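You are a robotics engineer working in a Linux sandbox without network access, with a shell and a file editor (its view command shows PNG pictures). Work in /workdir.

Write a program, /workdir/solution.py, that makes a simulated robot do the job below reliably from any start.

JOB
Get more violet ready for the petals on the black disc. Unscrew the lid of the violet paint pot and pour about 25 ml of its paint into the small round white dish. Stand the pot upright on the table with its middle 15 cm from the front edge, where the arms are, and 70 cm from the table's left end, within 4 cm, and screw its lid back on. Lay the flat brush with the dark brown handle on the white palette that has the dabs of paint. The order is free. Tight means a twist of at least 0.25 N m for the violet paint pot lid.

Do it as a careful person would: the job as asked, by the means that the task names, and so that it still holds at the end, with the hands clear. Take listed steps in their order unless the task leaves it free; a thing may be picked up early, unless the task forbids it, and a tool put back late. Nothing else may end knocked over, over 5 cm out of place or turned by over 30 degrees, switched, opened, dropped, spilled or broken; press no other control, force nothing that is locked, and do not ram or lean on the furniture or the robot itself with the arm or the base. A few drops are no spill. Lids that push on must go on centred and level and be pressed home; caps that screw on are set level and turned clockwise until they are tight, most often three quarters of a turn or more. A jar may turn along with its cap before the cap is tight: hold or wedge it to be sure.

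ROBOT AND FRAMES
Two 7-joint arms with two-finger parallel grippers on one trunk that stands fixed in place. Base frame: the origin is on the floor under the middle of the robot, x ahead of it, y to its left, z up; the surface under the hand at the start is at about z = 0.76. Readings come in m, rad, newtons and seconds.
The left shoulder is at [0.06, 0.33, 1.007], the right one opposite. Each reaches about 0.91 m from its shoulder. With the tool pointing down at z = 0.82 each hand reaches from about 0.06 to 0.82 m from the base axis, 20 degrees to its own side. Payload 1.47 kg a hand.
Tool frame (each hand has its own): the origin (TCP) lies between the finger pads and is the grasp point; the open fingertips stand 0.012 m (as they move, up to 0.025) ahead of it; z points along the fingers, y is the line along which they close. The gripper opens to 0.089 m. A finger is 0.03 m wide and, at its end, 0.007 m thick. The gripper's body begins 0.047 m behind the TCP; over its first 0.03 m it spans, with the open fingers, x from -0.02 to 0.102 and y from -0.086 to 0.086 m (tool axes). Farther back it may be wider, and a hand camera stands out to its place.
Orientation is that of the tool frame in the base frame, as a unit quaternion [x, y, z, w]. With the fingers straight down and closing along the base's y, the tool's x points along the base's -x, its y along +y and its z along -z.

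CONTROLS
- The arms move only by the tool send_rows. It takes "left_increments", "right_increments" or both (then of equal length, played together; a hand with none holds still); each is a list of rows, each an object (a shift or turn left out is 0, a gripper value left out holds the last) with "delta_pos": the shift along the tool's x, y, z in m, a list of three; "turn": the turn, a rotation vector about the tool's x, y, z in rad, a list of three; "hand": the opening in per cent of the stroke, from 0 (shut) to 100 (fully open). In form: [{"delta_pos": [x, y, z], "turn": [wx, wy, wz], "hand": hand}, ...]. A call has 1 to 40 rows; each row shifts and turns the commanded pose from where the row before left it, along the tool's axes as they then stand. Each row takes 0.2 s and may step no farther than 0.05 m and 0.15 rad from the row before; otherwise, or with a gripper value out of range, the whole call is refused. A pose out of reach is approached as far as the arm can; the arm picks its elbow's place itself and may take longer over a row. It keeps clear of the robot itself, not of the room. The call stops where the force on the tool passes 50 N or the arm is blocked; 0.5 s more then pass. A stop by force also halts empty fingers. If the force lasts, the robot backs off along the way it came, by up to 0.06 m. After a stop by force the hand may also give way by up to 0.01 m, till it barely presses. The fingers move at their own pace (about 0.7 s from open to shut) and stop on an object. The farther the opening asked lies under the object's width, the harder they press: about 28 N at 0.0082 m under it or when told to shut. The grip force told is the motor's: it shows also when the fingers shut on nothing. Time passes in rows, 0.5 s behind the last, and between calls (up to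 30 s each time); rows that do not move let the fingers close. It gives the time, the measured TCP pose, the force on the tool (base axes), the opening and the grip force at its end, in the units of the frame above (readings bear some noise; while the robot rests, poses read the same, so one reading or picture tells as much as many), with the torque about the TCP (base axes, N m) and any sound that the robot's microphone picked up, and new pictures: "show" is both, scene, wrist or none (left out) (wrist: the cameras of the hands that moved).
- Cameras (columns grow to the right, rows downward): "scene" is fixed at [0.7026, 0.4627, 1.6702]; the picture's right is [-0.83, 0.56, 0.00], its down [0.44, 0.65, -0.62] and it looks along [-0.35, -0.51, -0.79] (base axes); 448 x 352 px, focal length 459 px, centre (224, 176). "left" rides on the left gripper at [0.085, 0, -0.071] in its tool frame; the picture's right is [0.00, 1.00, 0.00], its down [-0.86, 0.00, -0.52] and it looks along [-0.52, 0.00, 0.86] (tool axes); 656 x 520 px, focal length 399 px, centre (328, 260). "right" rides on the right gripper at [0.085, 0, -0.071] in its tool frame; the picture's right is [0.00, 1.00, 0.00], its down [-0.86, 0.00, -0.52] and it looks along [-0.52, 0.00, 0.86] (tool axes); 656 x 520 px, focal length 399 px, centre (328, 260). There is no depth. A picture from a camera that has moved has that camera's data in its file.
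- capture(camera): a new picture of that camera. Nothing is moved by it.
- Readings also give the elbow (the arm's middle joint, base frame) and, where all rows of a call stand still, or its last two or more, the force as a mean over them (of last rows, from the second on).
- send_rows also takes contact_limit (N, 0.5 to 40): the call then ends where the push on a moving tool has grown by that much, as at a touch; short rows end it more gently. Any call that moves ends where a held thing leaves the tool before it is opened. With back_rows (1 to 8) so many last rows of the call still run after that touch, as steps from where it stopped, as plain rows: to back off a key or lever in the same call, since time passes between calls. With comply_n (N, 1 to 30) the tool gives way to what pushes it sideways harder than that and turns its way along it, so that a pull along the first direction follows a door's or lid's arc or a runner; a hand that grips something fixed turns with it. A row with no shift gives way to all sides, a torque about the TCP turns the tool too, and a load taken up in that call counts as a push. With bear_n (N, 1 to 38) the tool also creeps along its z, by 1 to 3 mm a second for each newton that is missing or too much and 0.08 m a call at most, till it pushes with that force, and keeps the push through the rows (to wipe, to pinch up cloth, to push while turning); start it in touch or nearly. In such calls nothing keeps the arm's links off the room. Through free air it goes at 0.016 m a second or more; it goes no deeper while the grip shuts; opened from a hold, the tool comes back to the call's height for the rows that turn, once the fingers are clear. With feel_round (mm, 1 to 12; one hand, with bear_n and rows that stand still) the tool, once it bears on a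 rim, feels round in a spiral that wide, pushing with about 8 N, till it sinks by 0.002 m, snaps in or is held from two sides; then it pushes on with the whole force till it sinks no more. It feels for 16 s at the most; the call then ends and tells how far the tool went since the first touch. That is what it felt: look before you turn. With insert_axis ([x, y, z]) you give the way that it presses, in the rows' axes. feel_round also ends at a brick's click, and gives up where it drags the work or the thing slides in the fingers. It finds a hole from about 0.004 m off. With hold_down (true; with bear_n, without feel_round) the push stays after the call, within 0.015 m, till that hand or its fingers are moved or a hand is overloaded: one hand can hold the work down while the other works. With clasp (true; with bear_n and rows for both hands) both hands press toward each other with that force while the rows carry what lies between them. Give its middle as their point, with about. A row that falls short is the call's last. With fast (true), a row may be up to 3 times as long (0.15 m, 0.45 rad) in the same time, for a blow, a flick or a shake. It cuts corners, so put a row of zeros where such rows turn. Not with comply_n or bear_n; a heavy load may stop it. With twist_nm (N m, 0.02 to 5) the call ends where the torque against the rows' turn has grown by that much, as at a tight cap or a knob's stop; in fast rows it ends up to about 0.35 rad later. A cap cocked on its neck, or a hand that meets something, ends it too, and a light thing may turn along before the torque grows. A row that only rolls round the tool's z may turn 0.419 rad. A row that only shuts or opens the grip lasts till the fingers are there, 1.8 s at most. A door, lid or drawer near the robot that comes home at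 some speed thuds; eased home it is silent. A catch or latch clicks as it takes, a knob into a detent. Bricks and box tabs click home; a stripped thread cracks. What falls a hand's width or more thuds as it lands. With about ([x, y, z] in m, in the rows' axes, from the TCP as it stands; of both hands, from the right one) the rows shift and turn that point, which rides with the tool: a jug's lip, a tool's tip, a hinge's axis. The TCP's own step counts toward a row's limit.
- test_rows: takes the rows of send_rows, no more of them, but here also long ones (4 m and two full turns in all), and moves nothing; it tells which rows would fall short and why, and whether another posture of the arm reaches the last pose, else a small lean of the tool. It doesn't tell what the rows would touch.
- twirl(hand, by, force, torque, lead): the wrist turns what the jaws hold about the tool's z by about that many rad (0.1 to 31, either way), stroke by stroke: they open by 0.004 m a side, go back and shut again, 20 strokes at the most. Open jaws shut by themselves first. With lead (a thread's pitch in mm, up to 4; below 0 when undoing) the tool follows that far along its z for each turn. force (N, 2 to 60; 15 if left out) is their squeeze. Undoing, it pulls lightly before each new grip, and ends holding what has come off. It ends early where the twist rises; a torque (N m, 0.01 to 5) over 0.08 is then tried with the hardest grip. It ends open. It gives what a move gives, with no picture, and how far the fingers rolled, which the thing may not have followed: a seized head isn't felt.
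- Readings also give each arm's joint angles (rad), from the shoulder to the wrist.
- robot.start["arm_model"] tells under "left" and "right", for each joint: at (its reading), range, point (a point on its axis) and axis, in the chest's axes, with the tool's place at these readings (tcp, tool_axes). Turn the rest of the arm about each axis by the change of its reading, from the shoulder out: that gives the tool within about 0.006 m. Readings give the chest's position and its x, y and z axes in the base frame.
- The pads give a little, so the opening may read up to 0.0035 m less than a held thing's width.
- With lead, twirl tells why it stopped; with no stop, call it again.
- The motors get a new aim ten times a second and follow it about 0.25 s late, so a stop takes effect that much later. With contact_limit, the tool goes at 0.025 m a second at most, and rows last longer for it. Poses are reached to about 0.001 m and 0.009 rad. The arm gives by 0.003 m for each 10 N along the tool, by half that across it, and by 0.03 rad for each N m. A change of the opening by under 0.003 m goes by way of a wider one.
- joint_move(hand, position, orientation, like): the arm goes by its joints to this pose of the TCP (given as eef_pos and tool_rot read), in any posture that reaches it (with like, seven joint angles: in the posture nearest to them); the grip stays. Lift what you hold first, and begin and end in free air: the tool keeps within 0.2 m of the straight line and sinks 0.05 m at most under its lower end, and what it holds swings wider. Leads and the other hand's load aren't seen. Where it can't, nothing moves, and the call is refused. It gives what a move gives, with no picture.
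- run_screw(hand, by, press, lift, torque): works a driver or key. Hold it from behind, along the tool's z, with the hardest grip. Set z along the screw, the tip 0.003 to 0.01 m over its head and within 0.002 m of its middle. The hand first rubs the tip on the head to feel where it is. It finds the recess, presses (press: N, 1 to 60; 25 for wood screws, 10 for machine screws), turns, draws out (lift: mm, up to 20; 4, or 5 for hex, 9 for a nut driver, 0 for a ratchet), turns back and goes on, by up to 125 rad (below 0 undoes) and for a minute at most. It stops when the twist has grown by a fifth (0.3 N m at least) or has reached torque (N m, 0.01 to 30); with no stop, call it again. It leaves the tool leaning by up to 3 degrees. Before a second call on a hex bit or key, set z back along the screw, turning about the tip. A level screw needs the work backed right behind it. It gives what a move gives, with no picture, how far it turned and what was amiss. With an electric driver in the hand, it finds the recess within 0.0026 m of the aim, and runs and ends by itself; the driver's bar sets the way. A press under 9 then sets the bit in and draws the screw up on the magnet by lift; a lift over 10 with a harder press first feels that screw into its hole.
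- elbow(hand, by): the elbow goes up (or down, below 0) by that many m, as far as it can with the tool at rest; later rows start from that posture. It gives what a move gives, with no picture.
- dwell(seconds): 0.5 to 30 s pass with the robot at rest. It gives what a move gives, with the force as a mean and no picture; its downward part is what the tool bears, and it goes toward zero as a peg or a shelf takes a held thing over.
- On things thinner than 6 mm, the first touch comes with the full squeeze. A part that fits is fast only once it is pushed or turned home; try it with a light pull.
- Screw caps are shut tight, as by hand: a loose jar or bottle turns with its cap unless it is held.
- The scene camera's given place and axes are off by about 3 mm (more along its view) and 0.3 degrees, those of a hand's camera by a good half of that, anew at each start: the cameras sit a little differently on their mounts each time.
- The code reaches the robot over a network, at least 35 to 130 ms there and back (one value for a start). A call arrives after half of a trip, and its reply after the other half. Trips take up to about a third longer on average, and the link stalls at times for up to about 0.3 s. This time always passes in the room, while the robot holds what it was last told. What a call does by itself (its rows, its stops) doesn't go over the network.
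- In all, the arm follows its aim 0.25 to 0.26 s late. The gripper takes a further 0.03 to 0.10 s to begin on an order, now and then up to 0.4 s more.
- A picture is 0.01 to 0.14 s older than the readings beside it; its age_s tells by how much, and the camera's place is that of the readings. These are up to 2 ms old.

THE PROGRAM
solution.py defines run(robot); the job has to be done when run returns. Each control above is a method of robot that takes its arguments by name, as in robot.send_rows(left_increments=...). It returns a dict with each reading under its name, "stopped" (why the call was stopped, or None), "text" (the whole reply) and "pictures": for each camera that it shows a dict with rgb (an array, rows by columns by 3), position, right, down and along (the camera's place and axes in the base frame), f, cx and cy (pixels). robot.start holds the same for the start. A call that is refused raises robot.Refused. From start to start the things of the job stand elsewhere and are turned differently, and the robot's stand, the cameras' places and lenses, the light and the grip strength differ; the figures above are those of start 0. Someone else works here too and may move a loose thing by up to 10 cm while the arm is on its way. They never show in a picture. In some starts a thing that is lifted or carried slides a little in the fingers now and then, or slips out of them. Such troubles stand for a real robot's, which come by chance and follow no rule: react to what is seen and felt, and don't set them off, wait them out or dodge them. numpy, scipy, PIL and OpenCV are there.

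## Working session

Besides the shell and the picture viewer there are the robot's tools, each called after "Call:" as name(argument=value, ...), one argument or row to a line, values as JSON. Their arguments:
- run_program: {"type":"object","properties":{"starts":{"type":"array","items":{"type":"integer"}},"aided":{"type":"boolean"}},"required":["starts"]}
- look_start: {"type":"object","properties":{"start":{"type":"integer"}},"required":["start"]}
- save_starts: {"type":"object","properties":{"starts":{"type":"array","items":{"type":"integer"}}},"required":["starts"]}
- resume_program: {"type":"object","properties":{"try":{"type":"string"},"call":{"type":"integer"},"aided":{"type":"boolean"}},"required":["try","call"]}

Start 0 reads:
t: 0.0
left_eef_pos: [0.3395, 0.195, 1.1259]
left_tool_rot: [0.0, 1.0, 0.0, 0.0]
left_wrist_force: [-0.4, 0.0, -0.2]
left_torque: [0.04, 0.01, 0.0]
left_gripper_width: 0.0887
left_finger_force: 0.0
left_joint angles: [1.189, -0.642, -0.475, 2.07, -0.279, 1.656, -2.368]
left_elbow: [0.0284, 0.4655, 1.2674]
right_eef_pos: [0.3818, -0.0868, 1.0919]
right_tool_rot: [0.0, 1.0, 0.0, 0.0]
right_wrist_force: [-0.4, -0.2, -0.4]
right_torque: [-0.02, 0.0, 0.01]
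right_gripper_width: 0.089
right_finger_force: 0.1
right_joint angles: [0.782, -0.253, -0.115, 1.944, -0.03, 1.449, -2.468]
right_elbow: [0.0493, -0.3501, 1.3018]
chest position: [0.0001, 0.0001, 1.0069]
chest axes: [[1.0, -0.0002, 0.0], [0.0002, 1.0, 0.0], [0.0, 0.0, 1.0]]
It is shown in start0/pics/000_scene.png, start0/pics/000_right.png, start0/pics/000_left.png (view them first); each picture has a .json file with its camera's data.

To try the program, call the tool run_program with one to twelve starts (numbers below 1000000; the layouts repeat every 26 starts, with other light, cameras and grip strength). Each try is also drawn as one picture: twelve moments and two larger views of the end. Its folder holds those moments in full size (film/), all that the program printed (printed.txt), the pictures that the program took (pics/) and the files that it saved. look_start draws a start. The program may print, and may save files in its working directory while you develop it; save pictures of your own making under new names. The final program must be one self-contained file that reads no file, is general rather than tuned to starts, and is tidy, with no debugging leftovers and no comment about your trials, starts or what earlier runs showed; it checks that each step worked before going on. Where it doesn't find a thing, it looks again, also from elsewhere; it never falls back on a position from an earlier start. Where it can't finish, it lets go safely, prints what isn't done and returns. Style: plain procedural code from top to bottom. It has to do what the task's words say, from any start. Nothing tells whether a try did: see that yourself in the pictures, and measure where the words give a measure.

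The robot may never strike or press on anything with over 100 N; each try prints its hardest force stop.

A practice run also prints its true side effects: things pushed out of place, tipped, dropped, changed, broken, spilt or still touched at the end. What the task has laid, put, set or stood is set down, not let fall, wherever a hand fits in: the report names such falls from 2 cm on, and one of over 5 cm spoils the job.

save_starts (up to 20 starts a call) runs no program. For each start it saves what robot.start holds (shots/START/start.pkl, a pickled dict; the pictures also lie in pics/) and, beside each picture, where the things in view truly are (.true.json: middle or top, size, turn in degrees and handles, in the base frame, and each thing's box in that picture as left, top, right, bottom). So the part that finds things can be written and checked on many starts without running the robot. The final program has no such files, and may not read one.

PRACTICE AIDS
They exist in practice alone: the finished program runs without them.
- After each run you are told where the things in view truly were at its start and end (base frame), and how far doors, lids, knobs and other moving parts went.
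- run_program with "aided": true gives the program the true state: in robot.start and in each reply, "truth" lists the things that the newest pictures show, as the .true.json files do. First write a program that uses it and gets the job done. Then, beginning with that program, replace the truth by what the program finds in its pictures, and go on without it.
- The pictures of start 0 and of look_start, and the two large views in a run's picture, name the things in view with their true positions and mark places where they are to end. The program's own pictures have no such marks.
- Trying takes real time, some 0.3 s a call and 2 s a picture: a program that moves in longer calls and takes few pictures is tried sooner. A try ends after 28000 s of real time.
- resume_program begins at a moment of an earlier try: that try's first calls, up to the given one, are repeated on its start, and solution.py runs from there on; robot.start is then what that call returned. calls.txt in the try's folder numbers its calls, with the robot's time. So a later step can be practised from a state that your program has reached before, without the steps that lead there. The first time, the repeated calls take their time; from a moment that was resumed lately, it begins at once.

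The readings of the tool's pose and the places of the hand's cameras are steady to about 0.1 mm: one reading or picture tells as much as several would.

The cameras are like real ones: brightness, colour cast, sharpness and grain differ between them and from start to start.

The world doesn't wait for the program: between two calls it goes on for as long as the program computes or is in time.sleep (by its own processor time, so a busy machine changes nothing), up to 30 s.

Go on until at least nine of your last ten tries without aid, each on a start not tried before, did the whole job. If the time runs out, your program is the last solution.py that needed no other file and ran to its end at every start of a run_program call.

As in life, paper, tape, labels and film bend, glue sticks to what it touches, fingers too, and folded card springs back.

```bash
cd /workdir; ls -laR . | head -50; cat start0/pics/*.json; nproc; free -g; python3 -V; pip list 2>/dev/null
```

```text
.:
total 16
drwxr-xr-x  4 agent agent 4096 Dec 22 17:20 .
drwxr-xr-x 22 root  root  4096 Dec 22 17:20 ..
drwxr-xr-x  2 agent agent 4096 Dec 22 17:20 pics
drwxr-xr-x  3 agent agent 4096 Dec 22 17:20 start0

./pics:
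total 8
drwxr-xr-x 2 agent agent 4096 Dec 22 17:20 .
drwxr-xr-x 4 agent agent 4096 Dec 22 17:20 ..

./start0:
total 12
drwxr-xr-x 3 agent agent 4096 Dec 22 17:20 .
drwxr-xr-x 4 agent agent 4096 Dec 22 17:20 ..
drwxr-xr-x 2 agent agent 4096 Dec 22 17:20 pics

./start0/pics:
total 1056
drwxr-xr-x 2 agent agent   4096 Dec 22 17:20 .
drwxr-xr-x 3 agent agent   4096 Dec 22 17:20 ..
-rw-r--r-- 1 agent agent    191 Jan  1  1970 000_left.json
-rw-r--r-- 1 agent agent 401180 Jan  1  1970 000_left.png
-rw-r--r-- 1 agent agent    188 Jan  1  1970 000_right.json
-rw-r--r-- 1 agent agent 422591 Jan  1  1970 000_right.png
-rw-r--r-- 1 agent agent    196 Jan  1  1970 000_scene.json
-rw-r--r-- 1 agent agent 232321 Jan  1  1970 000_scene.png
{"position": [0.2544, 0.196, 1.1969], "right": [0.001, 1.0, -0.0016], "down": [0.8559, 0.0, 0.5173], "along": [0.5172, -0.0018, -0.8559], "f": 398.8, "cx": 328.0, "cy": 260.0, "age_s": 0.114}{"position": [0.2967, -0.0866, 1.1625], "right": [0.001, 1.0, -0.0017], "down": [0.856, 0.0, 0.517], "along": [0.517, -0.002, -0.856], "f": 398.8, "cx": 328.0, "cy": 260.0, "age_s": 0.129}{"position": [0.7026, 0.4627, 1.6702], "right": [-0.8277, 0.5612, 0.0], "down": [0.4407, 0.65, -0.6191], "along": [-0.3475, -0.5124, -0.7853], "f": 459.3, "cx": 224.0, "cy": 176.0, "age_s": 0.115}2
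               total        used        free      shared  buff/cache   available
Mem:               3           0           3           0           0           3
Swap:              0           0           0
Python 3.13.15
```

View /workdir/start0/pics/000_scene.png

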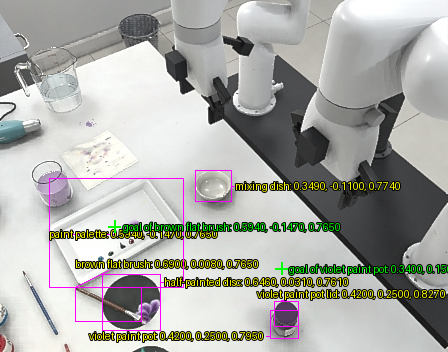

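View /workdir/start0/pics/000_right.png

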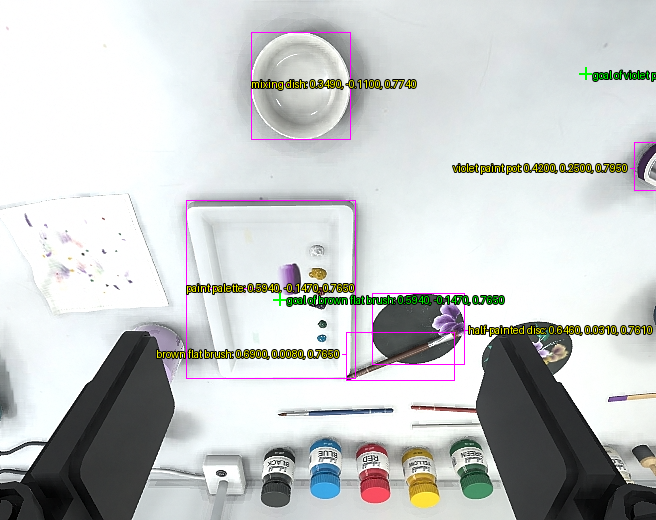

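View /workdir/start0/pics/000_left.png

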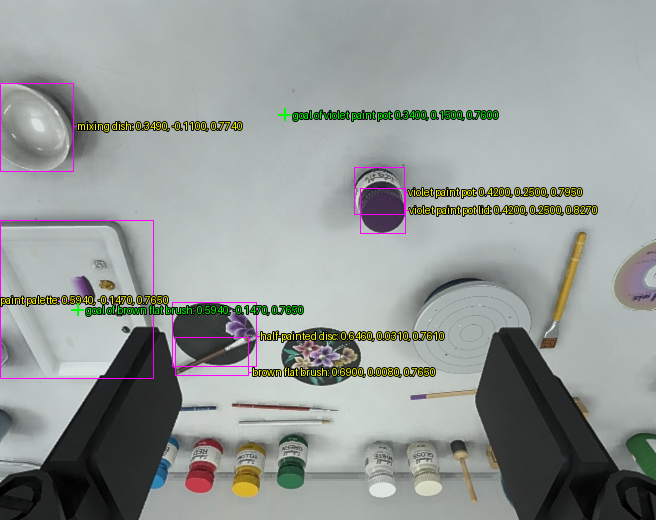

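Call:
save_starts(
  starts=[0,1,2,3,4,5,6,7,8,9,10,11,12,13,14,15,16,17,18,19],
)

```text
shots/0: start.pkl, pics/000_scene.true.json, pics/000_right.true.json, pics/000_left.true.json
shots/1: start.pkl, pics/000_scene.true.json, pics/000_right.true.json, pics/000_left.true.json
shots/2: start.pkl, pics/000_scene.true.json, pics/000_right.true.json, pics/000_left.true.json
shots/3: start.pkl, pics/000_scene.true.json, pics/000_right.true.json, pics/000_left.true.json
shots/4: start.pkl, pics/000_scene.true.json, pics/000_right.true.json, pics/000_left.true.json
shots/5: start.pkl, pics/000_scene.true.json, pics/000_right.true.json, pics/000_left.true.json
shots/6: start.pkl, pics/000_scene.true.json, pics/000_right.true.json, pics/000_left.true.json
shots/7: start.pkl, pics/000_scene.true.json, pics/000_right.true.json, pics/000_left.true.json
shots/8: start.pkl, pics/000_scene.true.json, pics/000_right.true.json, pics/000_left.true.json
shots/9: start.pkl, pics/000_scene.true.json, pics/000_right.true.json, pics/000_left.true.json
shots/10: start.pkl, pics/000_scene.true.json, pics/000_right.true.json, pics/000_left.true.json
shots/11: start.pkl, pics/000_scene.true.json, pics/000_right.true.json, pics/000_left.true.json
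shots/12: start.pkl, pics/000_scene.true.json, pics/000_right.true.json, pics/000_left.true.json
shots/13: start.pkl, pics/000_scene.true.json, pics/000_right.true.json, pics/000_left.true.json
shots/14: start.pkl, pics/000_scene.true.json, pics/000_right.true.json, pics/000_left.true.json
shots/15: start.pkl, pics/000_scene.true.json, pics/000_right.true.json, pics/000_left.true.json
shots/16: start.pkl, pics/000_scene.true.json, pics/000_right.true.json, pics/000_left.true.json
shots/17: start.pkl, pics/000_scene.true.json, pics/000_right.true.json, pics/000_left.true.json
shots/18: start.pkl, pics/000_scene.true.json, pics/000_right.true.json, pics/000_left.true.json
shots/19: start.pkl, pics/000_scene.true.json, pics/000_right.true.json, pics/000_left.true.json
```

```bash
cd /workdir; ls -R shots/0; cat shots/0/pics/*.true.json; python3 -c "
import pickle
d=pickle.load(open('shots/0/start.pkl','rb'))
for k,v in d.items():
    if k!='pictures': print(k,':',v)
print({k:{a:(b if a!='rgb' else b.shape) for a,b in v.items()} for k,v in d['pictures'].items()})
"; python3 -c "import cv2,scipy,numpy,PIL;print(cv2.__version__,scipy.__version__,numpy.__version__,PIL.__version__)"; python3 -c "import matplotlib"; python3 -c "import sklearn"; python3 -c "import skimage"
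```

```text
shots/0:
pics
start.pkl

shots/0/pics:
000_left.json
000_left.png
000_left.true.json
000_right.json
000_right.png
000_right.true.json
000_scene.json
000_scene.png
000_scene.true.json
{"time_s": 0.0, "things": [{"name": "violet paint pot", "centre": [0.42, 0.25, 0.795], "size": [0.05, 0.05, 0.07], "yaw": -90.0, "tilt": 0, "foot_top_z": [0.76, 0.83], "box": [354, 167, 404, 214]}, {"name": "mixing dish", "centre": [0.349, -0.11, 0.774], "size": [0.086, 0.084, 0.029], "yaw": 146.0, "tilt": 0, "foot_top_z": [0.76, 0.789], "box": [0, 83, 73, 171]}, {"name": "craft table", "top": [0.588, 0.05, 0.76], "size": [1.56, 0.76], "yaw": -90.0}, {"name": "brown flat brush", "centre": [0.69, 0.008, 0.765], "size": [0.158, 0.011, 0.009], "yaw": 121.0, "tilt": 0, "foot_top_z": [0.76, 0.77], "box": [175, 337, 248, 375]}, {"name": "paint palette", "centre": [0.594, -0.147, 0.765], "size": [0.182, 0.26, 0.011], "yaw": -89.0, "tilt": 0, "foot_top_z": [0.76, 0.771], "box": [0, 220, 153, 378]}, {"name": "violet paint pot lid", "centre": [0.42, 0.25, 0.827], "size": [0.044, 0.044, 0.013], "yaw": -90.0, "tilt": 0, "foot_top_z": [0.82, 0.833], "box": [360, 188, 405, 233]}, {"name": "half-painted disc", "centre": [0.646, 0.031, 0.761], "size": [0.12, 0.12, 0.001], "yaw": 12.0, "tilt": 0, "foot_top_z": [0.76, 0.761], "box": [172, 302, 256, 366]}]}{"time_s": 0.0, "things": [{"name": "violet paint pot", "centre": [0.42, 0.25, 0.795], "size": [0.05, 0.05, 0.07], "yaw": -90.0, "tilt": 0, "foot_top_z": [0.76, 0.83], "box": [634, 142, 656, 190]}, {"name": "mixing dish", "centre": [0.349, -0.11, 0.774], "size": [0.086, 0.084, 0.029], "yaw": 146.0, "tilt": 0, "foot_top_z": [0.76, 0.789], "box": [251, 32, 350, 139]}, {"name": "craft table", "top": [0.588, 0.05, 0.76], "size": [1.56, 0.76], "yaw":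 -90.0}, {"name": "brown flat brush", "centre": [0.69, 0.008, 0.765], "size": [0.158, 0.011, 0.009], "yaw": 121.0, "tilt": 0, "foot_top_z": [0.76, 0.77], "box": [346, 332, 454, 380]}, {"name": "paint palette", "centre": [0.594, -0.147, 0.765], "size": [0.182, 0.26, 0.011], "yaw": -89.0, "tilt": 0, "foot_top_z": [0.76, 0.771], "box": [186, 200, 355, 378]}, {"name": "violet paint pot lid", "centre": [0.42, 0.25, 0.827], "size": [0.044, 0.044, 0.013], "yaw": -90.0, "tilt": 0, "foot_top_z": [0.82, 0.833]}, {"name": "half-painted disc", "centre": [0.646, 0.031, 0.761], "size": [0.12, 0.12, 0.001], "yaw": 12.0, "tilt": 0, "foot_top_z": [0.76, 0.761], "box": [372, 293, 464, 364]}]}{"time_s": 0.0, "things": [{"name": "violet paint pot", "centre": [0.42, 0.25, 0.795], "size": [0.05, 0.05, 0.07], "yaw": -90.0, "tilt": 0, "foot_top_z": [0.76, 0.83], "box": [270, 310, 298, 338]}, {"name": "mixing dish", "centre": [0.349, -0.11, 0.774], "size": [0.086, 0.084, 0.029], "yaw": 146.0, "tilt": 0, "foot_top_z": [0.76, 0.789], "box": [195, 170, 231, 201]}, {"name": "craft table", "top": [0.588, 0.05, 0.76], "size": [1.56, 0.76], "yaw": -90.0}, {"name": "brown flat brush", "centre": [0.69, 0.008, 0.765], "size": [0.158, 0.011, 0.009], "yaw": 121.0, "tilt": 0, "foot_top_z": [0.76, 0.77], "box": [75, 287, 141, 321]}, {"name": "paint palette", "centre": [0.594, -0.147, 0.765], "size": [0.182, 0.26, 0.011], "yaw": -89.0, "tilt": 0, "foot_top_z": [0.76, 0.771], "box": [49, 178, 183, 287]}, {"name": "violet paint pot lid", "centre": [0.42, 0.25, 0.827], "size": [0.044, 0.044, 0.013], "yaw": -90.0, "tilt": 0, "foot_top_z": [0.82, 0.833], "box": [274, 301, 298, 326]}, {"name": "half-painted disc", "centre": [0.646, 0.031, 0.761], "size": [0.12, 0.12, 0.001], "yaw": 12.0, "tilt": 0, "foot_top_z": [0.76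, 0.761], "box": [102, 274, 160, 330]}]}stopped : None
text : t: 0.0
left_eef_pos: [0.3395, 0.195, 1.1259]
left_tool_rot: [0.0, 1.0, 0.0, 0.0]
left_wrist_force: [-0.4, 0.0, -0.2]
left_torque: [0.04, 0.01, 0.0]
left_gripper_width: 0.0887
left_finger_force: 0.0
left_joint angles: [1.189, -0.642, -0.475, 2.07, -0.279, 1.656, -2.368]
left_elbow: [0.0284, 0.4655, 1.2674]
right_eef_pos: [0.3818, -0.0868, 1.0919]
right_tool_rot: [0.0, 1.0, 0.0, 0.0]
right_wrist_force: [-0.4, -0.2, -0.4]
right_torque: [-0.02, 0.0, 0.01]
right_gripper_width: 0.089
right_finger_force: 0.1
right_joint angles: [0.782, -0.253, -0.115, 1.944, -0.03, 1.449, -2.468]
right_elbow: [0.0493, -0.3501, 1.3018]
chest position: [0.0001, 0.0001, 1.0069]
chest axes: [[1.0, -0.0002, 0.0], [0.0002, 1.0, 0.0], [0.0, 0.0, 1.0]]
t : 0.0
left_eef_pos : [0.3395, 0.195, 1.1259]
left_tool_rot : [0.0, 1.0, 0.0, 0.0]
left_wrist_force : [-0.4, 0.0, -0.2]
left_torque : [0.04, 0.01, 0.0]
left_gripper_width : 0.0887
left_finger_force : 0.0
left_joint angles : [1.189, -0.642, -0.475, 2.07, -0.279, 1.656, -2.368]
left_elbow : [0.0284, 0.4655, 1.2674]
right_eef_pos : [0.3818, -0.0868, 1.0919]
right_tool_rot : [0.0, 1.0, 0.0, 0.0]
right_wrist_force : [-0.4, -0.2, -0.4]
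right_torque : [-0.02, 0.0, 0.01]
right_gripper_width : 0.089
right_finger_force : 0.1
right_joint angles : [0.782, -0.253, -0.115, 1.944, -0.03, 1.449, -2.468]
right_elbow : [0.0493, -0.3501, 1.3018]
chest position : [0.0001, 0.0001, 1.0069]
chest axes : [[1.0, -0.0002, 0.0], [0.0002, 1.0, 0.0], [0.0, 0.0, 1.0]]
arm_model : {'left': {'at': [1.18822, -0.64263, -0.47456, 2.06996, -0.27838, 1.65562, -2.36789], 'range': [[-3.05433, 3.05433], [-2.02458, 2.05949], [-3.05433, 3.05433], [-0.05236, 3.15905], [-3.05433, 3.05433], [-1.65806, 3.10669], [-3.05433, 3.05433]], 'point': [[0.06, 0.33, 0.0], [0.06, 0.33, 0.0], [-0.0056, 0.4929, 0.2346], [0.0307, 0.4672, 0.2625], [0.2851, 0.2483, 0.3658], [0.2851, 0.2483, 0.3658], [0.3395, 0.1952, 0.2688]], 'axis': [[0.0, 0.0, -1.0], [0.9277, 0.3733, 0.0], [0.2237, -0.5559, -0.8006], [0.6886, 0.6714, -0.2738], [-0.7127, 0.6963, -0.0847], [0.6989, 0.7153, 0.0], [0.0, 0.0, 1.0]], 'slides': [False, False, False, False, False, False, False], 'tcp': [0.3395, 0.1952, 0.119], 'tool_axes': [[-1.0, 0.0002, 0.0], [0.0002, 1.0, 0.0], [0.0, 0.0, -1.0]]}, 'right': {'at': [0.78173, -0.25255, -0.11502, 1.94465, -0.02897, 1.44793, -2.46755], 'range': [[-3.05433, 3.05433], [-2.02458, 2.05949], [-3.05433, 3.05433], [-0.05236, 3.15905], [-3.05433, 3.05433], [-1.65806, 3.10669], [-3.05433, 3.05433]], 'point': [[0.06, -0.33, 0.0], [0.06, -0.33, 0.0], [0.008, -0.3816, 0.2837], [0.0481, -0.3503, 0.2967], [0.3225, -0.134, 0.3317], [0.3225, -0.134, 0.3317], [0.3819, -0.0866, 0.2347]], 'axis': [[0.0, 0.0, 1.0], [-0.7045, 0.7097, 0.0], [-0.1774, -0.1761, 0.9683], [-0.621, 0.7833, 0.0287], [0.7755, 0.6193, -0.1225], [-0.6241, 0.7814, -0.0001], [0.0, -0.0001, -1.0]], 'slides': [False, False, False, False, False, False, False], 'tcp': [0.3819, -0.0866, 0.0849], 'tool_axes':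 [[-1.0, 0.0002, 0.0], [0.0002, 1.0, -0.0001], [0.0, -0.0001, -1.0]]}}
{'scene': {'position': array([0.7026, 0.4627, 1.6702]), 'right': array([-0.8277,  0.5612,  0.    ]), 'down': array([ 0.4407,  0.65  , -0.6191]), 'along': array([-0.3475, -0.5124, -0.7853]), 'f': 459.3, 'cx': 224.0, 'cy': 176.0, 'age_s': 0.115, 'rgb': (352, 448, 3)}, 'right': {'position': array([ 0.2967, -0.0866,  1.1625]), 'right': array([ 0.001 ,  1.    , -0.0017]), 'down': array([0.856, 0.   , 0.517]), 'along': array([ 0.517, -0.002, -0.856]), 'f': 398.8, 'cx': 328.0, 'cy': 260.0, 'age_s': 0.129, 'rgb': (520, 656, 3)}, 'left': {'position': array([0.2544, 0.196 , 1.1969]), 'right': array([ 0.001 ,  1.    , -0.0016]), 'down': array([0.8559, 0.    , 0.5173]), 'along': array([ 0.5172, -0.0018, -0.8559]), 'f': 398.8, 'cx': 328.0, 'cy': 260.0, 'age_s': 0.114, 'rgb': (520, 656, 3)}}
4.12.0 1.16.1 2.3.5 12.3.0Traceback (most recent call last):
  File "<string>", line 1, in <module>
    import matplotlib
ModuleNotFoundError: No module named 'matplotlib'
Traceback (most recent call last):
  File "<string>", line 1, in <module>
    import sklearn
ModuleNotFoundError: No module named 'sklearn'
Traceback (most recent call last):
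  File "<string>", line 1, in <module>
    import skimage
ModuleNotFoundError: No module named 'skimage'
```

Call:
save_starts(
  starts=[20,21,22,23,24,25,26,27,28,29,30,31,32,33,34,35,36,37,38,39],
)

```text
shots/20: start.pkl, pics/000_scene.true.json, pics/000_right.true.json, pics/000_left.true.json
shots/21: start.pkl, pics/000_scene.true.json, pics/000_right.true.json, pics/000_left.true.json
shots/22: start.pkl, pics/000_scene.true.json, pics/000_right.true.json, pics/000_left.true.json
shots/23: start.pkl, pics/000_scene.true.json, pics/000_right.true.json, pics/000_left.true.json
shots/24: start.pkl, pics/000_scene.true.json, pics/000_right.true.json, pics/000_left.true.json
shots/25: start.pkl, pics/000_scene.true.json, pics/000_right.true.json, pics/000_left.true.json
shots/26: start.pkl, pics/000_scene.true.json, pics/000_right.true.json, pics/000_left.true.json
shots/27: start.pkl, pics/000_scene.true.json, pics/000_right.true.json, pics/000_left.true.json
shots/28: start.pkl, pics/000_scene.true.json, pics/000_right.true.json, pics/000_left.true.json
shots/29: start.pkl, pics/000_scene.true.json, pics/000_right.true.json, pics/000_left.true.json
shots/30: start.pkl, pics/000_scene.true.json, pics/000_right.true.json, pics/000_left.true.json
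shots/31: start.pkl, pics/000_scene.true.json, pics/000_right.true.json, pics/000_left.true.json
shots/32: start.pkl, pics/000_scene.true.json, pics/000_right.true.json, pics/000_left.true.json
shots/33: start.pkl, pics/000_scene.true.json, pics/000_right.true.json, pics/000_left.true.json
shots/34: start.pkl, pics/000_scene.true.json, pics/000_right.true.json, pics/000_left.true.json
shots/35: start.pkl, pics/000_scene.true.json, pics/000_right.true.json, pics/000_left.true.json
shots/36: start.pkl, pics/000_scene.true.json, pics/000_right.true.json, pics/000_left.true.json
shots/37: start.pkl, pics/000_scene.true.json, pics/000_right.true.json, pics/000_left.true.json
shots/38: start.pkl, pics/000_scene.true.json, pics/000_right.true.json, pics/000_left.true.json
shots/39: start.pkl, pics/000_scene.true.json, pics/000_right.true.json, pics/000_left.true.json
```

```bash
cd /workdir; cat > summ.py <<'E'
import json,pickle,glob,numpy as np,sys
from PIL import Image
S=sorted(int(p.split('/')[1]) for p in glob.glob('shots/*'))
for s in S:
    T={}
    for c in ['scene','left','right']:
        for t in json.load(open(f'shots/{s}/pics/000_{c}.true.json'))['things']:
            T[t['name']]=t
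    d=pickle.load(open(f'shots/{s}/start.pkl','rb'))
    o=f'{s:3d} '
    for n in ['craft table','violet paint pot','mixing dish','brown flat brush','paint palette','half-painted disc']:
        t=T.get(n)
        if t is None: o+=n+' NONE | ';continue
        o+=f"{n.split()[-1]} {t.get('centre',t.get('top'))} {t['yaw']:.0f} | "
    print(o)
    print('      ',d['left_eef_pos'],d['right_eef_pos'],d['pictures']['scene']['position'],d['pictures']['scene']['f'],d['pictures']['left']['f'],d['pictures']['right']['f'], set(T)-{'craft table','violet paint pot','mixing dish','brown flat brush','paint palette','half-painted disc','violet paint pot lid'}, [T[n]['size'] for n in ['craft table','violet paint pot','mixing dish','brown flat brush'] if n in T])
E
python3 summ.py
```

```text
  0 table [0.588, 0.05, 0.76] -90 | pot [0.42, 0.25, 0.795] -90 | dish [0.349, -0.11, 0.774] 146 | brush [0.69, 0.008, 0.765] 121 | palette [0.594, -0.147, 0.765] -89 | disc [0.646, 0.031, 0.761] 12 | 
       [0.3395, 0.195, 1.1259] [0.3818, -0.0868, 1.0919] [0.7026 0.4627 1.6702] 459.3 398.8 398.8 set() [[1.56, 0.76], [0.05, 0.05, 0.07], [0.086, 0.084, 0.029], [0.158, 0.011, 0.009]]
  1 table [0.588, 0.0, 0.76] -90 | pot [0.42, 0.2, 0.795] -90 | dish [0.366, -0.1, 0.774] -100 | brush [0.69, -0.042, 0.765] 121 | palette [0.594, -0.197, 0.765] -89 | disc [0.646, -0.019, 0.761] 12 | 
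       [0.457, 0.277, 1.0292] [0.3818, -0.0871, 1.0878] [ 0.7569 -0.9414  1.7221] 483.6 398.8 398.8 {'brown flat brush bristles', 'stirring stick', 'old silver disc', 'yellow wide brush', 'bouquet disc', 'painting turntable', 'yellow wide brush bristles', 'turntable plate'} [[1.56, 0.76], [0.05, 0.05, 0.07], [0.086, 0.084, 0.029], [0.158, 0.011, 0.009]]
  2 table [0.638, -0.05, 0.76] -90 | pot [0.47, 0.15, 0.795] -90 | dish [0.366, -0.247, 0.774] 70 | brush [0.74, -0.092, 0.765] 121 | palette [0.644, -0.247, 0.765] -89 | disc [0.696, -0.069, 0.761] 12 | 
       [0.4243, 0.185, 1.0205] [0.4151, -0.2046, 1.0542] [ 0.8925 -0.4271  1.6601] 318.9 398.8 398.8 {'brown flat brush bristles', 'yellow wide brush', 'bouquet disc', 'painting turntable', 'yellow wide brush bristles', 'paint rag', 'turntable plate'} [[1.56, 0.76], [0.05, 0.05, 0.07], [0.086, 0.084, 0.029], [0.158, 0.011, 0.009]]
  3 table [0.588, -0.05, 0.76] -90 | pot [0.42, 0.15, 0.795] -90 | dish [0.276, -0.138, 0.774] 134 | brush [0.69, -0.092, 0.765] 121 | palette [0.594, -0.247, 0.765] -89 | disc [0.646, -0.069, 0.761] 12 | 
       [0.37, 0.1287, 1.0996] [0.4289, -0.1748, 1.0229] [0.7367 0.4675 1.5932] 442.7 398.8 398.8 {'brown flat brush bristles', 'painting turntable', 'paint rag', 'rinse jar', 'turntable plate'} [[1.56, 0.76], [0.05, 0.05, 0.07], [0.086, 0.084, 0.029], [0.158, 0.011, 0.009]]
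  4 table [0.588, 0.0, 0.76] -90 | pot [0.42, 0.2, 0.795] -90 | dish [0.545, 0.154, 0.774] -24 | brush [0.69, -0.042, 0.765] 121 | palette [0.404, -0.15, 0.765] 132 | disc [0.646, -0.019, 0.761] 12 | 
       [0.3803, 0.2638, 1.1197] [0.4604, -0.0471, 1.0444] [0.8204 0.5393 1.4116] 473.5 398.8 398.8 {'brown flat brush bristles', 'yellow wide brush', 'bouquet disc', 'painting turntable', 'blue round brush', 'turntable plate'} [[1.56, 0.76], [0.05, 0.05, 0.07], [0.086, 0.084, 0.029], [0.158, 0.011, 0.009]]
  5 table [0.638, 0.0, 0.76] -90 | pot [0.47, 0.2, 0.795] -90 | dish [0.283, 0.065, 0.774] -64 | brush [0.74, -0.042, 0.765] 121 | palette [0.644, -0.197, 0.765] -89 | half-painted disc NONE | 
       [0.4538, 0.2823, 1.0729] [0.3748, -0.1136, 1.0791] [-0.1989  0.5169  1.4601] 483.6 398.8 398.8 {'yellow wide brush', 'bouquet disc', 'painting turntable', 'yellow wide brush bristles', 'turntable plate'} [[1.56, 0.76], [0.05, 0.05, 0.07], [0.086, 0.084, 0.029], [0.158, 0.011, 0.009]]
  6 table [0.588, 0.0, 0.76] -90 | pot [0.42, 0.2, 0.795] -90 | dish [0.388, -0.199, 0.774] 173 | brush [0.69, -0.042, 0.765] 121 | palette [0.594, -0.197, 0.765] -89 | disc [0.646, -0.019, 0.761] 12 | 
       [0.4296, 0.1718, 1.0213] [0.4267, -0.1791, 1.0608] [0.8276 0.478  1.557 ] 438.1 398.8 398.8 {'brown flat brush bristles', 'yellow wide brush', 'bouquet disc', 'painting turntable', 'yellow wide brush bristles', 'paint rag', 'rinse jar', 'turntable plate'} [[1.56, 0.76], [0.05, 0.05, 0.07], [0.086, 0.084, 0.029], [0.158, 0.011, 0.009]]
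  7 table [0.588, 0.05, 0.76] -90 | pot [0.42, 0.25, 0.795] -90 | dish [0.311, 0.064, 0.774] -167 | brush [0.69, 0.008, 0.765] 121 | palette [0.38, -0.142, 0.765] -86 | disc [0.646, 0.031, 0.761] 12 | 
       [0.359, 0.2923, 1.1074] [0.3857, -0.0693, 1.0519] [ 0.8687 -0.4122  1.4968] 366.7 398.8 398.8 {'paint rag', 'brown flat brush bristles', 'painting turntable', 'turntable plate'} [[1.56, 0.76], [0.05, 0.05, 0.07], [0.086, 0.084, 0.029], [0.158, 0.011, 0.009]]
  8 table [0.588, -0.05, 0.76] -90 | pot [0.42, 0.15, 0.795] -90 | dish [0.39, -0.123, 0.774] 76 | brush [0.69, -0.092, 0.765] 121 | palette [0.594, -0.247, 0.765] -89 | disc [0.646, -0.069, 0.761] 12 | 
       [0.4214, 0.1911, 1.0804] [0.4093, -0.2166, 1.0228] [0.631  0.5726 1.5361] 467.7 398.8 398.8 {'brown flat brush bristles', 'yellow wide brush', 'bouquet disc', 'yellow wide brush bristles', 'paint rag', 'rinse jar', 'turntable plate'} [[1.56, 0.76], [0.05, 0.05, 0.07], [0.086, 0.084, 0.029], [0.158, 0.011, 0.009]]
  9 table [0.588, 0.05, 0.76] -90 | pot [0.42, 0.25, 0.795] -90 | dish [0.253, -0.045, 0.774] 123 | brush [0.69, 0.008, 0.765] 121 | palette [0.594, -0.147, 0.765] -89 | disc [0.646, 0.031, 0.761] 12 | 
       [0.4672, 0.3974, 1.0696] [0.3803, -0.093, 1.0896] [0.8488 0.6206 1.5841] 483.6 398.8 398.8 {'old silver disc', 'stirring stick', 'yellow wide brush', 'bouquet disc', 'yellow wide brush bristles', 'turntable plate'} [[1.56, 0.76], [0.05, 0.05, 0.07], [0.086, 0.084, 0.029], [0.158, 0.011, 0.009]]
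 10 table [0.638, -0.05, 0.76] -90 | pot [0.47, 0.15, 0.795] -90 | dish [0.418, -0.219, 0.774] -70 | brush [0.74, -0.092, 0.765] 121 | palette [0.644, -0.247, 0.765] -89 | disc [0.696, -0.069, 0.761] 12 | 
       [0.4145, 0.206, 1.0423] [0.4345, -0.1599, 1.0516] [ 0.8819 -0.3925  1.6822] 317.6 398.8 398.8 {'brown flat brush bristles', 'yellow wide brush', 'bouquet disc', 'painting turntable', 'paint rag', 'turntable plate'} [[1.56, 0.76], [0.05, 0.05, 0.07], [0.086, 0.084, 0.029], [0.158, 0.011, 0.009]]
 11 table [0.588, 0.0, 0.76] -90 | pot [0.42, 0.2, 0.795] -90 | dish [0.348, -0.247, 0.774] 99 | brush [0.69, -0.042, 0.765] 121 | palette [0.594, -0.197, 0.765] -89 | disc [0.646, -0.019, 0.761] 12 | 
       [0.4298, 0.1719, 1.067] [0.3783, -0.1015, 1.1194] [ 0.0865 -0.6799  1.4754] 483.6 398.8 398.8 {'brown flat brush bristles', 'yellow wide brush', 'bouquet disc', 'painting turntable', 'turntable plate'} [[1.56, 0.76], [0.05, 0.05, 0.07], [0.086, 0.084, 0.029], [0.158, 0.011, 0.009]]
 12 table [0.588, -0.05, 0.76] -90 | pot [0.42, 0.15, 0.795] -90 | dish [0.565, 0.106, 0.774] -36 | brush [0.69, -0.092, 0.765] 121 | palette [0.594, -0.247, 0.765] -89 | disc [0.646, -0.069, 0.761] 12 | 
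       [0.428, 0.1756, 1.0351] [0.3717, -0.1239, 1.1086] [ 0.8372 -0.4776  1.632 ] 324.3 398.8 398.8 {'brown flat brush bristles', 'yellow wide brush', 'bouquet disc', 'painting turntable', 'yellow wide brush bristles', 'turntable plate'} [[1.56, 0.76], [0.05, 0.05, 0.07], [0.086, 0.084, 0.029], [0.158, 0.011, 0.009]]
 13 table [0.588, 0.0, 0.76] -90 | pot [0.42, 0.2, 0.795] -90 | dish [0.276, -0.164, 0.774] -120 | brush [0.69, -0.042, 0.765] 121 | palette [0.594, -0.197, 0.765] -89 | disc [0.646, -0.019, 0.761] 12 | 
       [0.4018, 0.2297, 1.054] [0.4254, -0.1827, 1.0532] [-0.1262  0.4361  1.5594] 473.5 398.8 398.8 {'brown flat brush bristles', 'yellow wide brush', 'bouquet disc', 'painting turntable', 'paint rag', 'rinse jar', 'turntable plate'} [[1.56, 0.76], [0.05, 0.05, 0.07], [0.086, 0.084, 0.029], [0.158, 0.011, 0.009]]
 14 table [0.638, -0.05, 0.76] -90 | pot [0.47, 0.15, 0.795] -90 | dish [0.439, -0.145, 0.774] 133 | brush [0.74, -0.092, 0.765] 121 | palette [0.644, -0.247, 0.765] -89 | half-painted disc NONE | 
       [0.3598, 0.1547, 1.1103] [0.3476, -0.18, 1.128] [ 0.7345 -0.5681  1.6511] 330.7 398.8 398.8 {'turntable plate'} [[1.56, 0.76], [0.05, 0.05, 0.07], [0.086, 0.084, 0.029], [0.158, 0.011, 0.009]]
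 15 table [0.588, -0.05, 0.76] -90 | pot [0.42, 0.15, 0.795] -90 | dish [0.299, -0.076, 0.774] 105 | brush [0.69, -0.092, 0.765] 121 | palette [0.594, -0.247, 0.765] -89 | disc [0.646, -0.069, 0.761] 12 | 
       [0.3643, 0.1437, 1.1089] [0.4206, -0.1936, 1.0443] [0.2749 0.5648 1.5786] 483.6 398.8 398.8 {'brown flat brush bristles', 'painting turntable', 'paint rag', 'rinse jar', 'turntable plate'} [[1.56, 0.76], [0.05, 0.05, 0.07], [0.086, 0.084, 0.029], [0.158, 0.011, 0.009]]
 16 table [0.588, -0.05, 0.76] -90 | pot [0.42, 0.15, 0.795] -90 | dish [0.364, -0.279, 0.774] -177 | brush [0.69, -0.092, 0.765] 121 | palette [0.594, -0.247, 0.765] -89 | disc [0.646, -0.069, 0.761] 12 | 
       [0.4359, 0.1546, 1.069] [0.4329, -0.1631, 1.0294] [ 0.8215 -0.5713  1.5784] 374.7 398.8 398.8 {'brown flat brush bristles', 'yellow wide brush', 'bouquet disc', 'painting turntable', 'paint rag', 'rinse jar', 'turntable plate'} [[1.56, 0.76], [0.05, 0.05, 0.07], [0.086, 0.084, 0.029], [0.158, 0.011, 0.009]]
 17 table [0.588, 0.0, 0.76] -90 | pot [0.42, 0.2, 0.795] -90 | dish [0.456, 0.025, 0.774] 92 | brush [0.69, -0.042, 0.765] 121 | palette [0.594, -0.197, 0.765] -89 | half-painted disc NONE | 
       [0.411, 0.2992, 1.1291] [0.371, -0.1244, 1.1208] [ 0.867  -0.4788  1.5836] 327.9 398.8 398.8 {'painting turntable', 'yellow wide brush', 'turntable plate'} [[1.56, 0.76], [0.05, 0.05, 0.07], [0.086, 0.084, 0.029], [0.158, 0.011, 0.009]]
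 18 table [0.638, 0.0, 0.76] -90 | pot [0.47, 0.2, 0.795] -90 | dish [0.307, -0.056, 0.774] 90 | brush [0.74, -0.042, 0.765] 121 | palette [0.644, -0.197, 0.765] -89 | half-painted disc NONE | 
       [0.4116, 0.2117, 1.0357] [0.3713, -0.124, 1.0858] [-7.0000e-04  4.1040e-01  1.6444e+00] 483.6 398.8 398.8 {'brown flat brush bristles', 'yellow wide brush', 'bouquet disc', 'painting turntable', 'turntable plate'} [[1.56, 0.76], [0.05, 0.05, 0.07], [0.086, 0.084, 0.029], [0.158, 0.011, 0.009]]
 19 table [0.588, -0.05, 0.76] -90 | pot [0.42, 0.15, 0.795] -90 | dish [0.334, -0.218, 0.774] -169 | brush [0.69, -0.092, 0.765] 121 | palette [0.594, -0.247, 0.765] -89 | disc [0.646, -0.069, 0.761] 12 | 
       [0.4303, 0.17, 1.048] [0.3675, -0.1348, 1.1053] [ 0.8416 -0.3949  1.6718] 319.6 398.8 398.8 {'brown flat brush bristles', 'yellow wide brush', 'bouquet disc', 'painting turntable', 'yellow wide brush bristles', 'turntable plate'} [[1.56, 0.76], [0.05, 0.05, 0.07], [0.086, 0.084, 0.029], [0.158, 0.011, 0.009]]
 20 table [0.588, 0.0, 0.76] -90 | pot [0.42, 0.2, 0.795] -90 | dish [0.236, 0.079, 0.774] -25 | brush [0.69, -0.042, 0.765] 121 | palette [0.594, -0.197, 0.765] -89 | disc [0.646, -0.019, 0.761] 12 | 
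       [0.4033, 0.2271, 1.0844] [0.3875, -0.0555, 1.0567] [0.863  0.3267 1.6508] 458.9 398.8 398.8 {'brown flat brush bristles', 'yellow wide brush', 'bouquet disc', 'painting turntable', 'turntable plate'} [[1.56, 0.76], [0.05, 0.05, 0.07], [0.086, 0.084, 0.029], [0.158, 0.011, 0.009]]
 21 table [0.588, 0.0, 0.76] -90 | pot [0.42, 0.2, 0.795] -90 | dish [0.464, 0.098, 0.774] -105 | brush [0.69, -0.042, 0.765] 121 | palette [0.594, -0.197, 0.765] -89 | disc [0.646, -0.019, 0.761] 12 | 
       [0.3928, 0.2448, 1.083] [0.3859, -0.0655, 1.0877] [ 0.5839 -0.6505  1.5723] 372.7 398.8 398.8 {'brown flat brush bristles', 'painting turntable', 'yellow wide brush', 'turntable plate'} [[1.56, 0.76], [0.05, 0.05, 0.07], [0.086, 0.084, 0.029], [0.158, 0.011, 0.009]]
 22 table [0.588, -0.05, 0.76] -90 | pot [0.42, 0.15, 0.795] -90 | dish [0.349, -0.076, 0.774] 31 | brush [0.69, -0.092, 0.765] 121 | palette [0.594, -0.247, 0.765] -89 | disc [0.646, -0.069, 0.761] 12 | 
       [0.438, 0.1494, 1.0323] [0.3763, -0.1082, 1.0774] [ 0.8474 -0.3909  1.6693] 318.8 398.8 398.8 {'brown flat brush bristles', 'stirring stick', 'yellow wide brush', 'bouquet disc', 'painting turntable', 'yellow wide brush bristles', 'turntable plate'} [[1.56, 0.76], [0.05, 0.05, 0.07], [0.086, 0.084, 0.029], [0.158, 0.011, 0.009]]
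 23 table [0.638, -0.05, 0.76] -90 | pot [0.47, 0.15, 0.795] -90 | dish [0.394, -0.226, 0.774] -139 | brush [0.74, -0.092, 0.765] 121 | palette [0.644, -0.247, 0.765] -89 | disc [0.696, -0.069, 0.761] 12 | 
       [0.4289, 0.1736, 1.0744] [0.4209, -0.1925, 1.0861] [0.7784 0.3492 1.6679] 430.2 398.8 398.8 {'painting turntable', 'yellow wide brush', 'turntable plate'} [[1.56, 0.76], [0.05, 0.05, 0.07], [0.086, 0.084, 0.029], [0.158, 0.011, 0.009]]
 24 table [0.588, 0.0, 0.76] -90 | pot [0.42, 0.2, 0.795] -90 | dish [0.232, -0.017, 0.774] 177 | brush [0.69, -0.042, 0.765] 121 | palette [0.424, -0.161, 0.765] 90 | disc [0.646, -0.019, 0.761] 12 | 
       [0.4769, 0.3201, 1.0864] [0.3839, -0.0767, 1.0632] [-0.1992  0.539   1.9405] 483.6 398.8 398.8 {'brown flat brush bristles', 'stirring stick', 'old silver disc', 'yellow wide brush', 'bouquet disc', 'painting turntable', 'yellow wide brush bristles', 'turntable plate'} [[1.56, 0.76], [0.05, 0.05, 0.07], [0.086, 0.084, 0.029], [0.158, 0.011, 0.009]]
 25 table [0.588, 0.05, 0.76] -90 | pot [0.42, 0.25, 0.795] -90 | dish [0.56, 0.202, 0.774] 4 | brush [0.69, 0.008, 0.765] 121 | palette [0.594, -0.147, 0.765] -89 | disc [0.646, 0.031, 0.761] 12 | 
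       [0.3442, 0.3092, 1.1188] [0.4624, -0.0152, 1.1104] [0.3082 0.8201 1.3823] 483.6 398.8 398.8 {'brown flat brush bristles', 'painting turntable', 'turntable plate'} [[1.56, 0.76], [0.05, 0.05, 0.07], [0.086, 0.084, 0.029], [0.158, 0.011, 0.009]]
 26 table [0.588, 0.05, 0.76] -90 | pot [0.42, 0.25, 0.795] -90 | dish [0.349, -0.11, 0.774] 146 | brush [0.69, 0.008, 0.765] 121 | palette [0.594, -0.147, 0.765] -89 | disc [0.646, 0.031, 0.761] 12 | 
       [0.3593, 0.2919, 1.0882] [0.3837, -0.0771, 1.0776] [ 0.6568 -0.6857  1.4426] 367.1 398.8 398.8 {'brown flat brush bristles', 'painting turntable', 'yellow wide brush', 'turntable plate'} [[1.56, 0.76], [0.05, 0.05, 0.07], [0.086, 0.084, 0.029], [0.158, 0.011, 0.009]]
 27 table [0.588, 0.0, 0.76] -90 | pot [0.42, 0.2, 0.795] -90 | dish [0.366, -0.1, 0.774] -100 | brush [0.69, -0.042, 0.765] 121 | palette [0.594, -0.197, 0.765] -89 | disc [0.646, -0.019, 0.761] 12 | 
       [0.4229, 0.1877, 1.0265] [0.4812, -0.0953, 1.027] [ 0.8287 -0.5391  1.5593] 370.0 398.8 398.8 {'brown flat brush bristles', 'yellow wide brush', 'bouquet disc', 'painting turntable', 'paint rag', 'red liner brush', 'blue round brush', 'rinse jar', 'turntable plate'} [[1.56, 0.76], [0.05, 0.05, 0.07], [0.086, 0.084, 0.029], [0.158, 0.011, 0.009]]
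 28 table [0.638, -0.05, 0.76] -90 | pot [0.47, 0.15, 0.795] -90 | dish [0.366, -0.247, 0.774] 70 | brush [0.74, -0.092, 0.765] 121 | palette [0.644, -0.247, 0.765] -89 | disc [0.696, -0.069, 0.761] 12 | 
       [0.4581, 0.2219, 1.0347] [0.4026, -0.2283, 1.0482] [ 0.7756 -0.6042  1.6122] 339.1 398.8 398.8 {'old silver disc', 'brown flat brush bristles', 'yellow wide brush', 'bouquet disc', 'painting turntable', 'yellow wide brush bristles', 'paint rag', 'rinse jar', 'turntable plate'} [[1.56, 0.76], [0.05, 0.05, 0.07], [0.086, 0.084, 0.029], [0.158, 0.011, 0.009]]
 29 table [0.588, -0.05, 0.76] -90 | pot [0.42, 0.15, 0.795] -90 | dish [0.276, -0.138, 0.774] 134 | brush [0.69, -0.092, 0.765] 121 | palette [0.594, -0.247, 0.765] -89 | disc [0.646, -0.069, 0.761] 12 | 
       [0.4403, 0.1425, 1.0261] [0.3738, -0.1164, 1.091] [ 0.8012 -0.6225  1.5618] 355.2 398.8 398.8 {'brown flat brush bristles', 'stirring stick', 'yellow wide brush', 'bouquet disc', 'painting turntable', 'yellow wide brush bristles', 'turntable plate'} [[1.56, 0.76], [0.05, 0.05, 0.07], [0.086, 0.084, 0.029], [0.158, 0.011, 0.009]]
 30 table [0.588, 0.0, 0.76] -90 | pot [0.42, 0.2, 0.795] -90 | dish [0.545, 0.154, 0.774] -24 | brush [0.69, -0.042, 0.765] 121 | palette [0.404, -0.15, 0.765] 132 | disc [0.646, -0.019, 0.761] 12 | 
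       [0.3606, 0.2899, 1.1152] [0.3883, -0.0521, 1.0686] [ 0.7421 -0.409   1.6048] 347.4 398.8 398.8 {'brown flat brush bristles', 'painting turntable', 'yellow wide brush', 'turntable plate'} [[1.56, 0.76], [0.05, 0.05, 0.07], [0.086, 0.084, 0.029], [0.158, 0.011, 0.009]]
 31 table [0.638, 0.0, 0.76] -90 | pot [0.47, 0.2, 0.795] -90 | dish [0.283, 0.065, 0.774] -64 | brush [0.74, -0.042, 0.765] 121 | palette [0.644, -0.197, 0.765] -89 | half-painted disc NONE | 
       [0.4902, 0.3123, 1.0584] [0.3744, -0.1148, 1.0783] [-0.0134  0.4464  1.6909] 483.6 398.8 398.8 {'old silver disc', 'stirring stick', 'yellow wide brush', 'bouquet disc', 'painting turntable', 'yellow wide brush bristles', 'turntable plate'} [[1.56, 0.76], [0.05, 0.05, 0.07], [0.086, 0.084, 0.029], [0.158, 0.011, 0.009]]
 32 table [0.588, 0.0, 0.76] -90 | pot [0.42, 0.2, 0.795] -90 | dish [0.388, -0.199, 0.774] 173 | brush [0.69, -0.042, 0.765] 121 | palette [0.594, -0.197, 0.765] -89 | disc [0.646, -0.019, 0.761] 12 | 
       [0.4288, 0.1744, 1.0577] [0.366, -0.1392, 1.0869] [ 0.8079 -0.6669  1.4417] 353.3 398.8 398.8 {'brown flat brush bristles', 'yellow wide brush', 'bouquet disc', 'painting turntable', 'turntable plate'} [[1.56, 0.76], [0.05, 0.05, 0.07], [0.086, 0.084, 0.029], [0.158, 0.011, 0.009]]
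 33 table [0.588, 0.05, 0.76] -90 | pot [0.42, 0.25, 0.795] -90 | dish [0.311, 0.064, 0.774] -167 | brush [0.69, 0.008, 0.765] 121 | palette [0.38, -0.142, 0.765] -86 | disc [0.646, 0.031, 0.761] 12 | 
       [0.3372, 0.3171, 1.1272] [0.4624, -0.0244, 1.0801] [-0.1051  0.5834  1.3482] 483.6 398.8 398.8 {'bouquet disc', 'brown flat brush bristles', 'painting turntable', 'turntable plate'} [[1.56, 0.76], [0.05, 0.05, 0.07], [0.086, 0.084, 0.029], [0.158, 0.011, 0.009]]
 34 table [0.588, -0.05, 0.76] -90 | pot [0.42, 0.15, 0.795] -90 | dish [0.39, -0.123, 0.774] 76 | brush [0.69, -0.092, 0.765] 121 | palette [0.594, -0.247, 0.765] -89 | disc [0.646, -0.069, 0.761] 12 | 
       [0.4151, 0.2049, 1.0747] [0.4114, -0.2118, 1.074] [ 0.842  -0.5398  1.59  ] 325.0 398.8 398.8 {'brown flat brush bristles', 'yellow wide brush', 'bouquet disc', 'painting turntable', 'yellow wide brush bristles', 'paint rag', 'rinse jar', 'turntable plate'} [[1.56, 0.76], [0.05, 0.05, 0.07], [0.086, 0.084, 0.029], [0.158, 0.011, 0.009]]
 35 table [0.588, 0.05, 0.76] -90 | pot [0.42, 0.25, 0.795] -90 | dish [0.253, -0.045, 0.774] 123 | brush [0.69, 0.008, 0.765] 121 | palette [0.594, -0.147, 0.765] -89 | disc [0.646, 0.031, 0.761] 12 | 
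       [0.4716, 0.4126, 1.0982] [0.3809, -0.0913, 1.0916] [ 0.4693 -0.7098  1.4879] 396.0 398.8 398.8 {'old silver disc', 'yellow wide brush', 'painting turntable', 'yellow wide brush bristles', 'turntable plate'} [[1.56, 0.76], [0.05, 0.05, 0.07], [0.086, 0.084, 0.029], [0.158, 0.011, 0.009]]
 36 table [0.638, -0.05, 0.76] -90 | pot [0.47, 0.15, 0.795] -90 | dish [0.418, -0.219, 0.774] -70 | brush [0.74, -0.092, 0.765] 121 | palette [0.644, -0.247, 0.765] -89 | disc [0.696, -0.069, 0.761] 12 | 
       [0.4137, 0.2077, 1.0962] [0.4083, -0.2181, 1.0297] [ 0.913  -0.59    1.5339] 329.5 398.8 398.8 {'yellow wide brush', 'painting turntable', 'paint rag', 'rinse jar', 'turntable plate'} [[1.56, 0.76], [0.05, 0.05, 0.07], [0.086, 0.084, 0.029], [0.158, 0.011, 0.009]]
 37 table [0.588, 0.0, 0.76] -90 | pot [0.42, 0.2, 0.795] -90 | dish [0.348, -0.247, 0.774] 99 | brush [0.69, -0.042, 0.765] 121 | palette [0.594, -0.197, 0.765] -89 | disc [0.646, -0.019, 0.761] 12 | 
       [0.4191, 0.1967, 1.0929] [0.4425, -0.1354, 1.0308] [ 0.7267 -0.4593  1.6713] 313.3 398.8 398.8 {'brown flat brush bristles', 'yellow wide brush', 'bouquet disc', 'painting turntable', 'paint rag', 'rinse jar', 'turntable plate'} [[1.56, 0.76], [0.05, 0.05, 0.07], [0.086, 0.084, 0.029], [0.158, 0.011, 0.009]]
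 38 table [0.588, -0.05, 0.76] -90 | pot [0.42, 0.15, 0.795] -90 | dish [0.565, 0.106, 0.774] -36 | brush [0.69, -0.092, 0.765] 121 | palette [0.594, -0.247, 0.765] -89 | disc [0.646, -0.069, 0.761] 12 | 
       [0.4125, 0.2099, 1.094] [0.4384, -0.148, 1.0408] [ 0.8682 -0.6236  1.4975] 347.8 398.8 398.8 {'brown flat brush bristles', 'yellow wide brush', 'bouquet disc', 'painting turntable', 'paint rag', 'rinse jar', 'turntable plate'} [[1.56, 0.76], [0.05, 0.05, 0.07], [0.086, 0.084, 0.029], [0.158, 0.011, 0.009]]
 39 table [0.588, 0.0, 0.76] -90 | pot [0.42, 0.2, 0.795] -90 | dish [0.276, -0.164, 0.774] -120 | brush [0.69, -0.042, 0.765] 121 | palette [0.594, -0.197, 0.765] -89 | disc [0.646, -0.019, 0.761] 12 | 
       [0.3568, 0.161, 1.0933] [0.3685, -0.1319, 1.0914] [0.6769 0.539  1.6049] 463.0 398.8 398.8 {'painting turntable', 'turntable plate'} [[1.56, 0.76], [0.05, 0.05, 0.07], [0.086, 0.084, 0.029], [0.158, 0.011, 0.009]]
```

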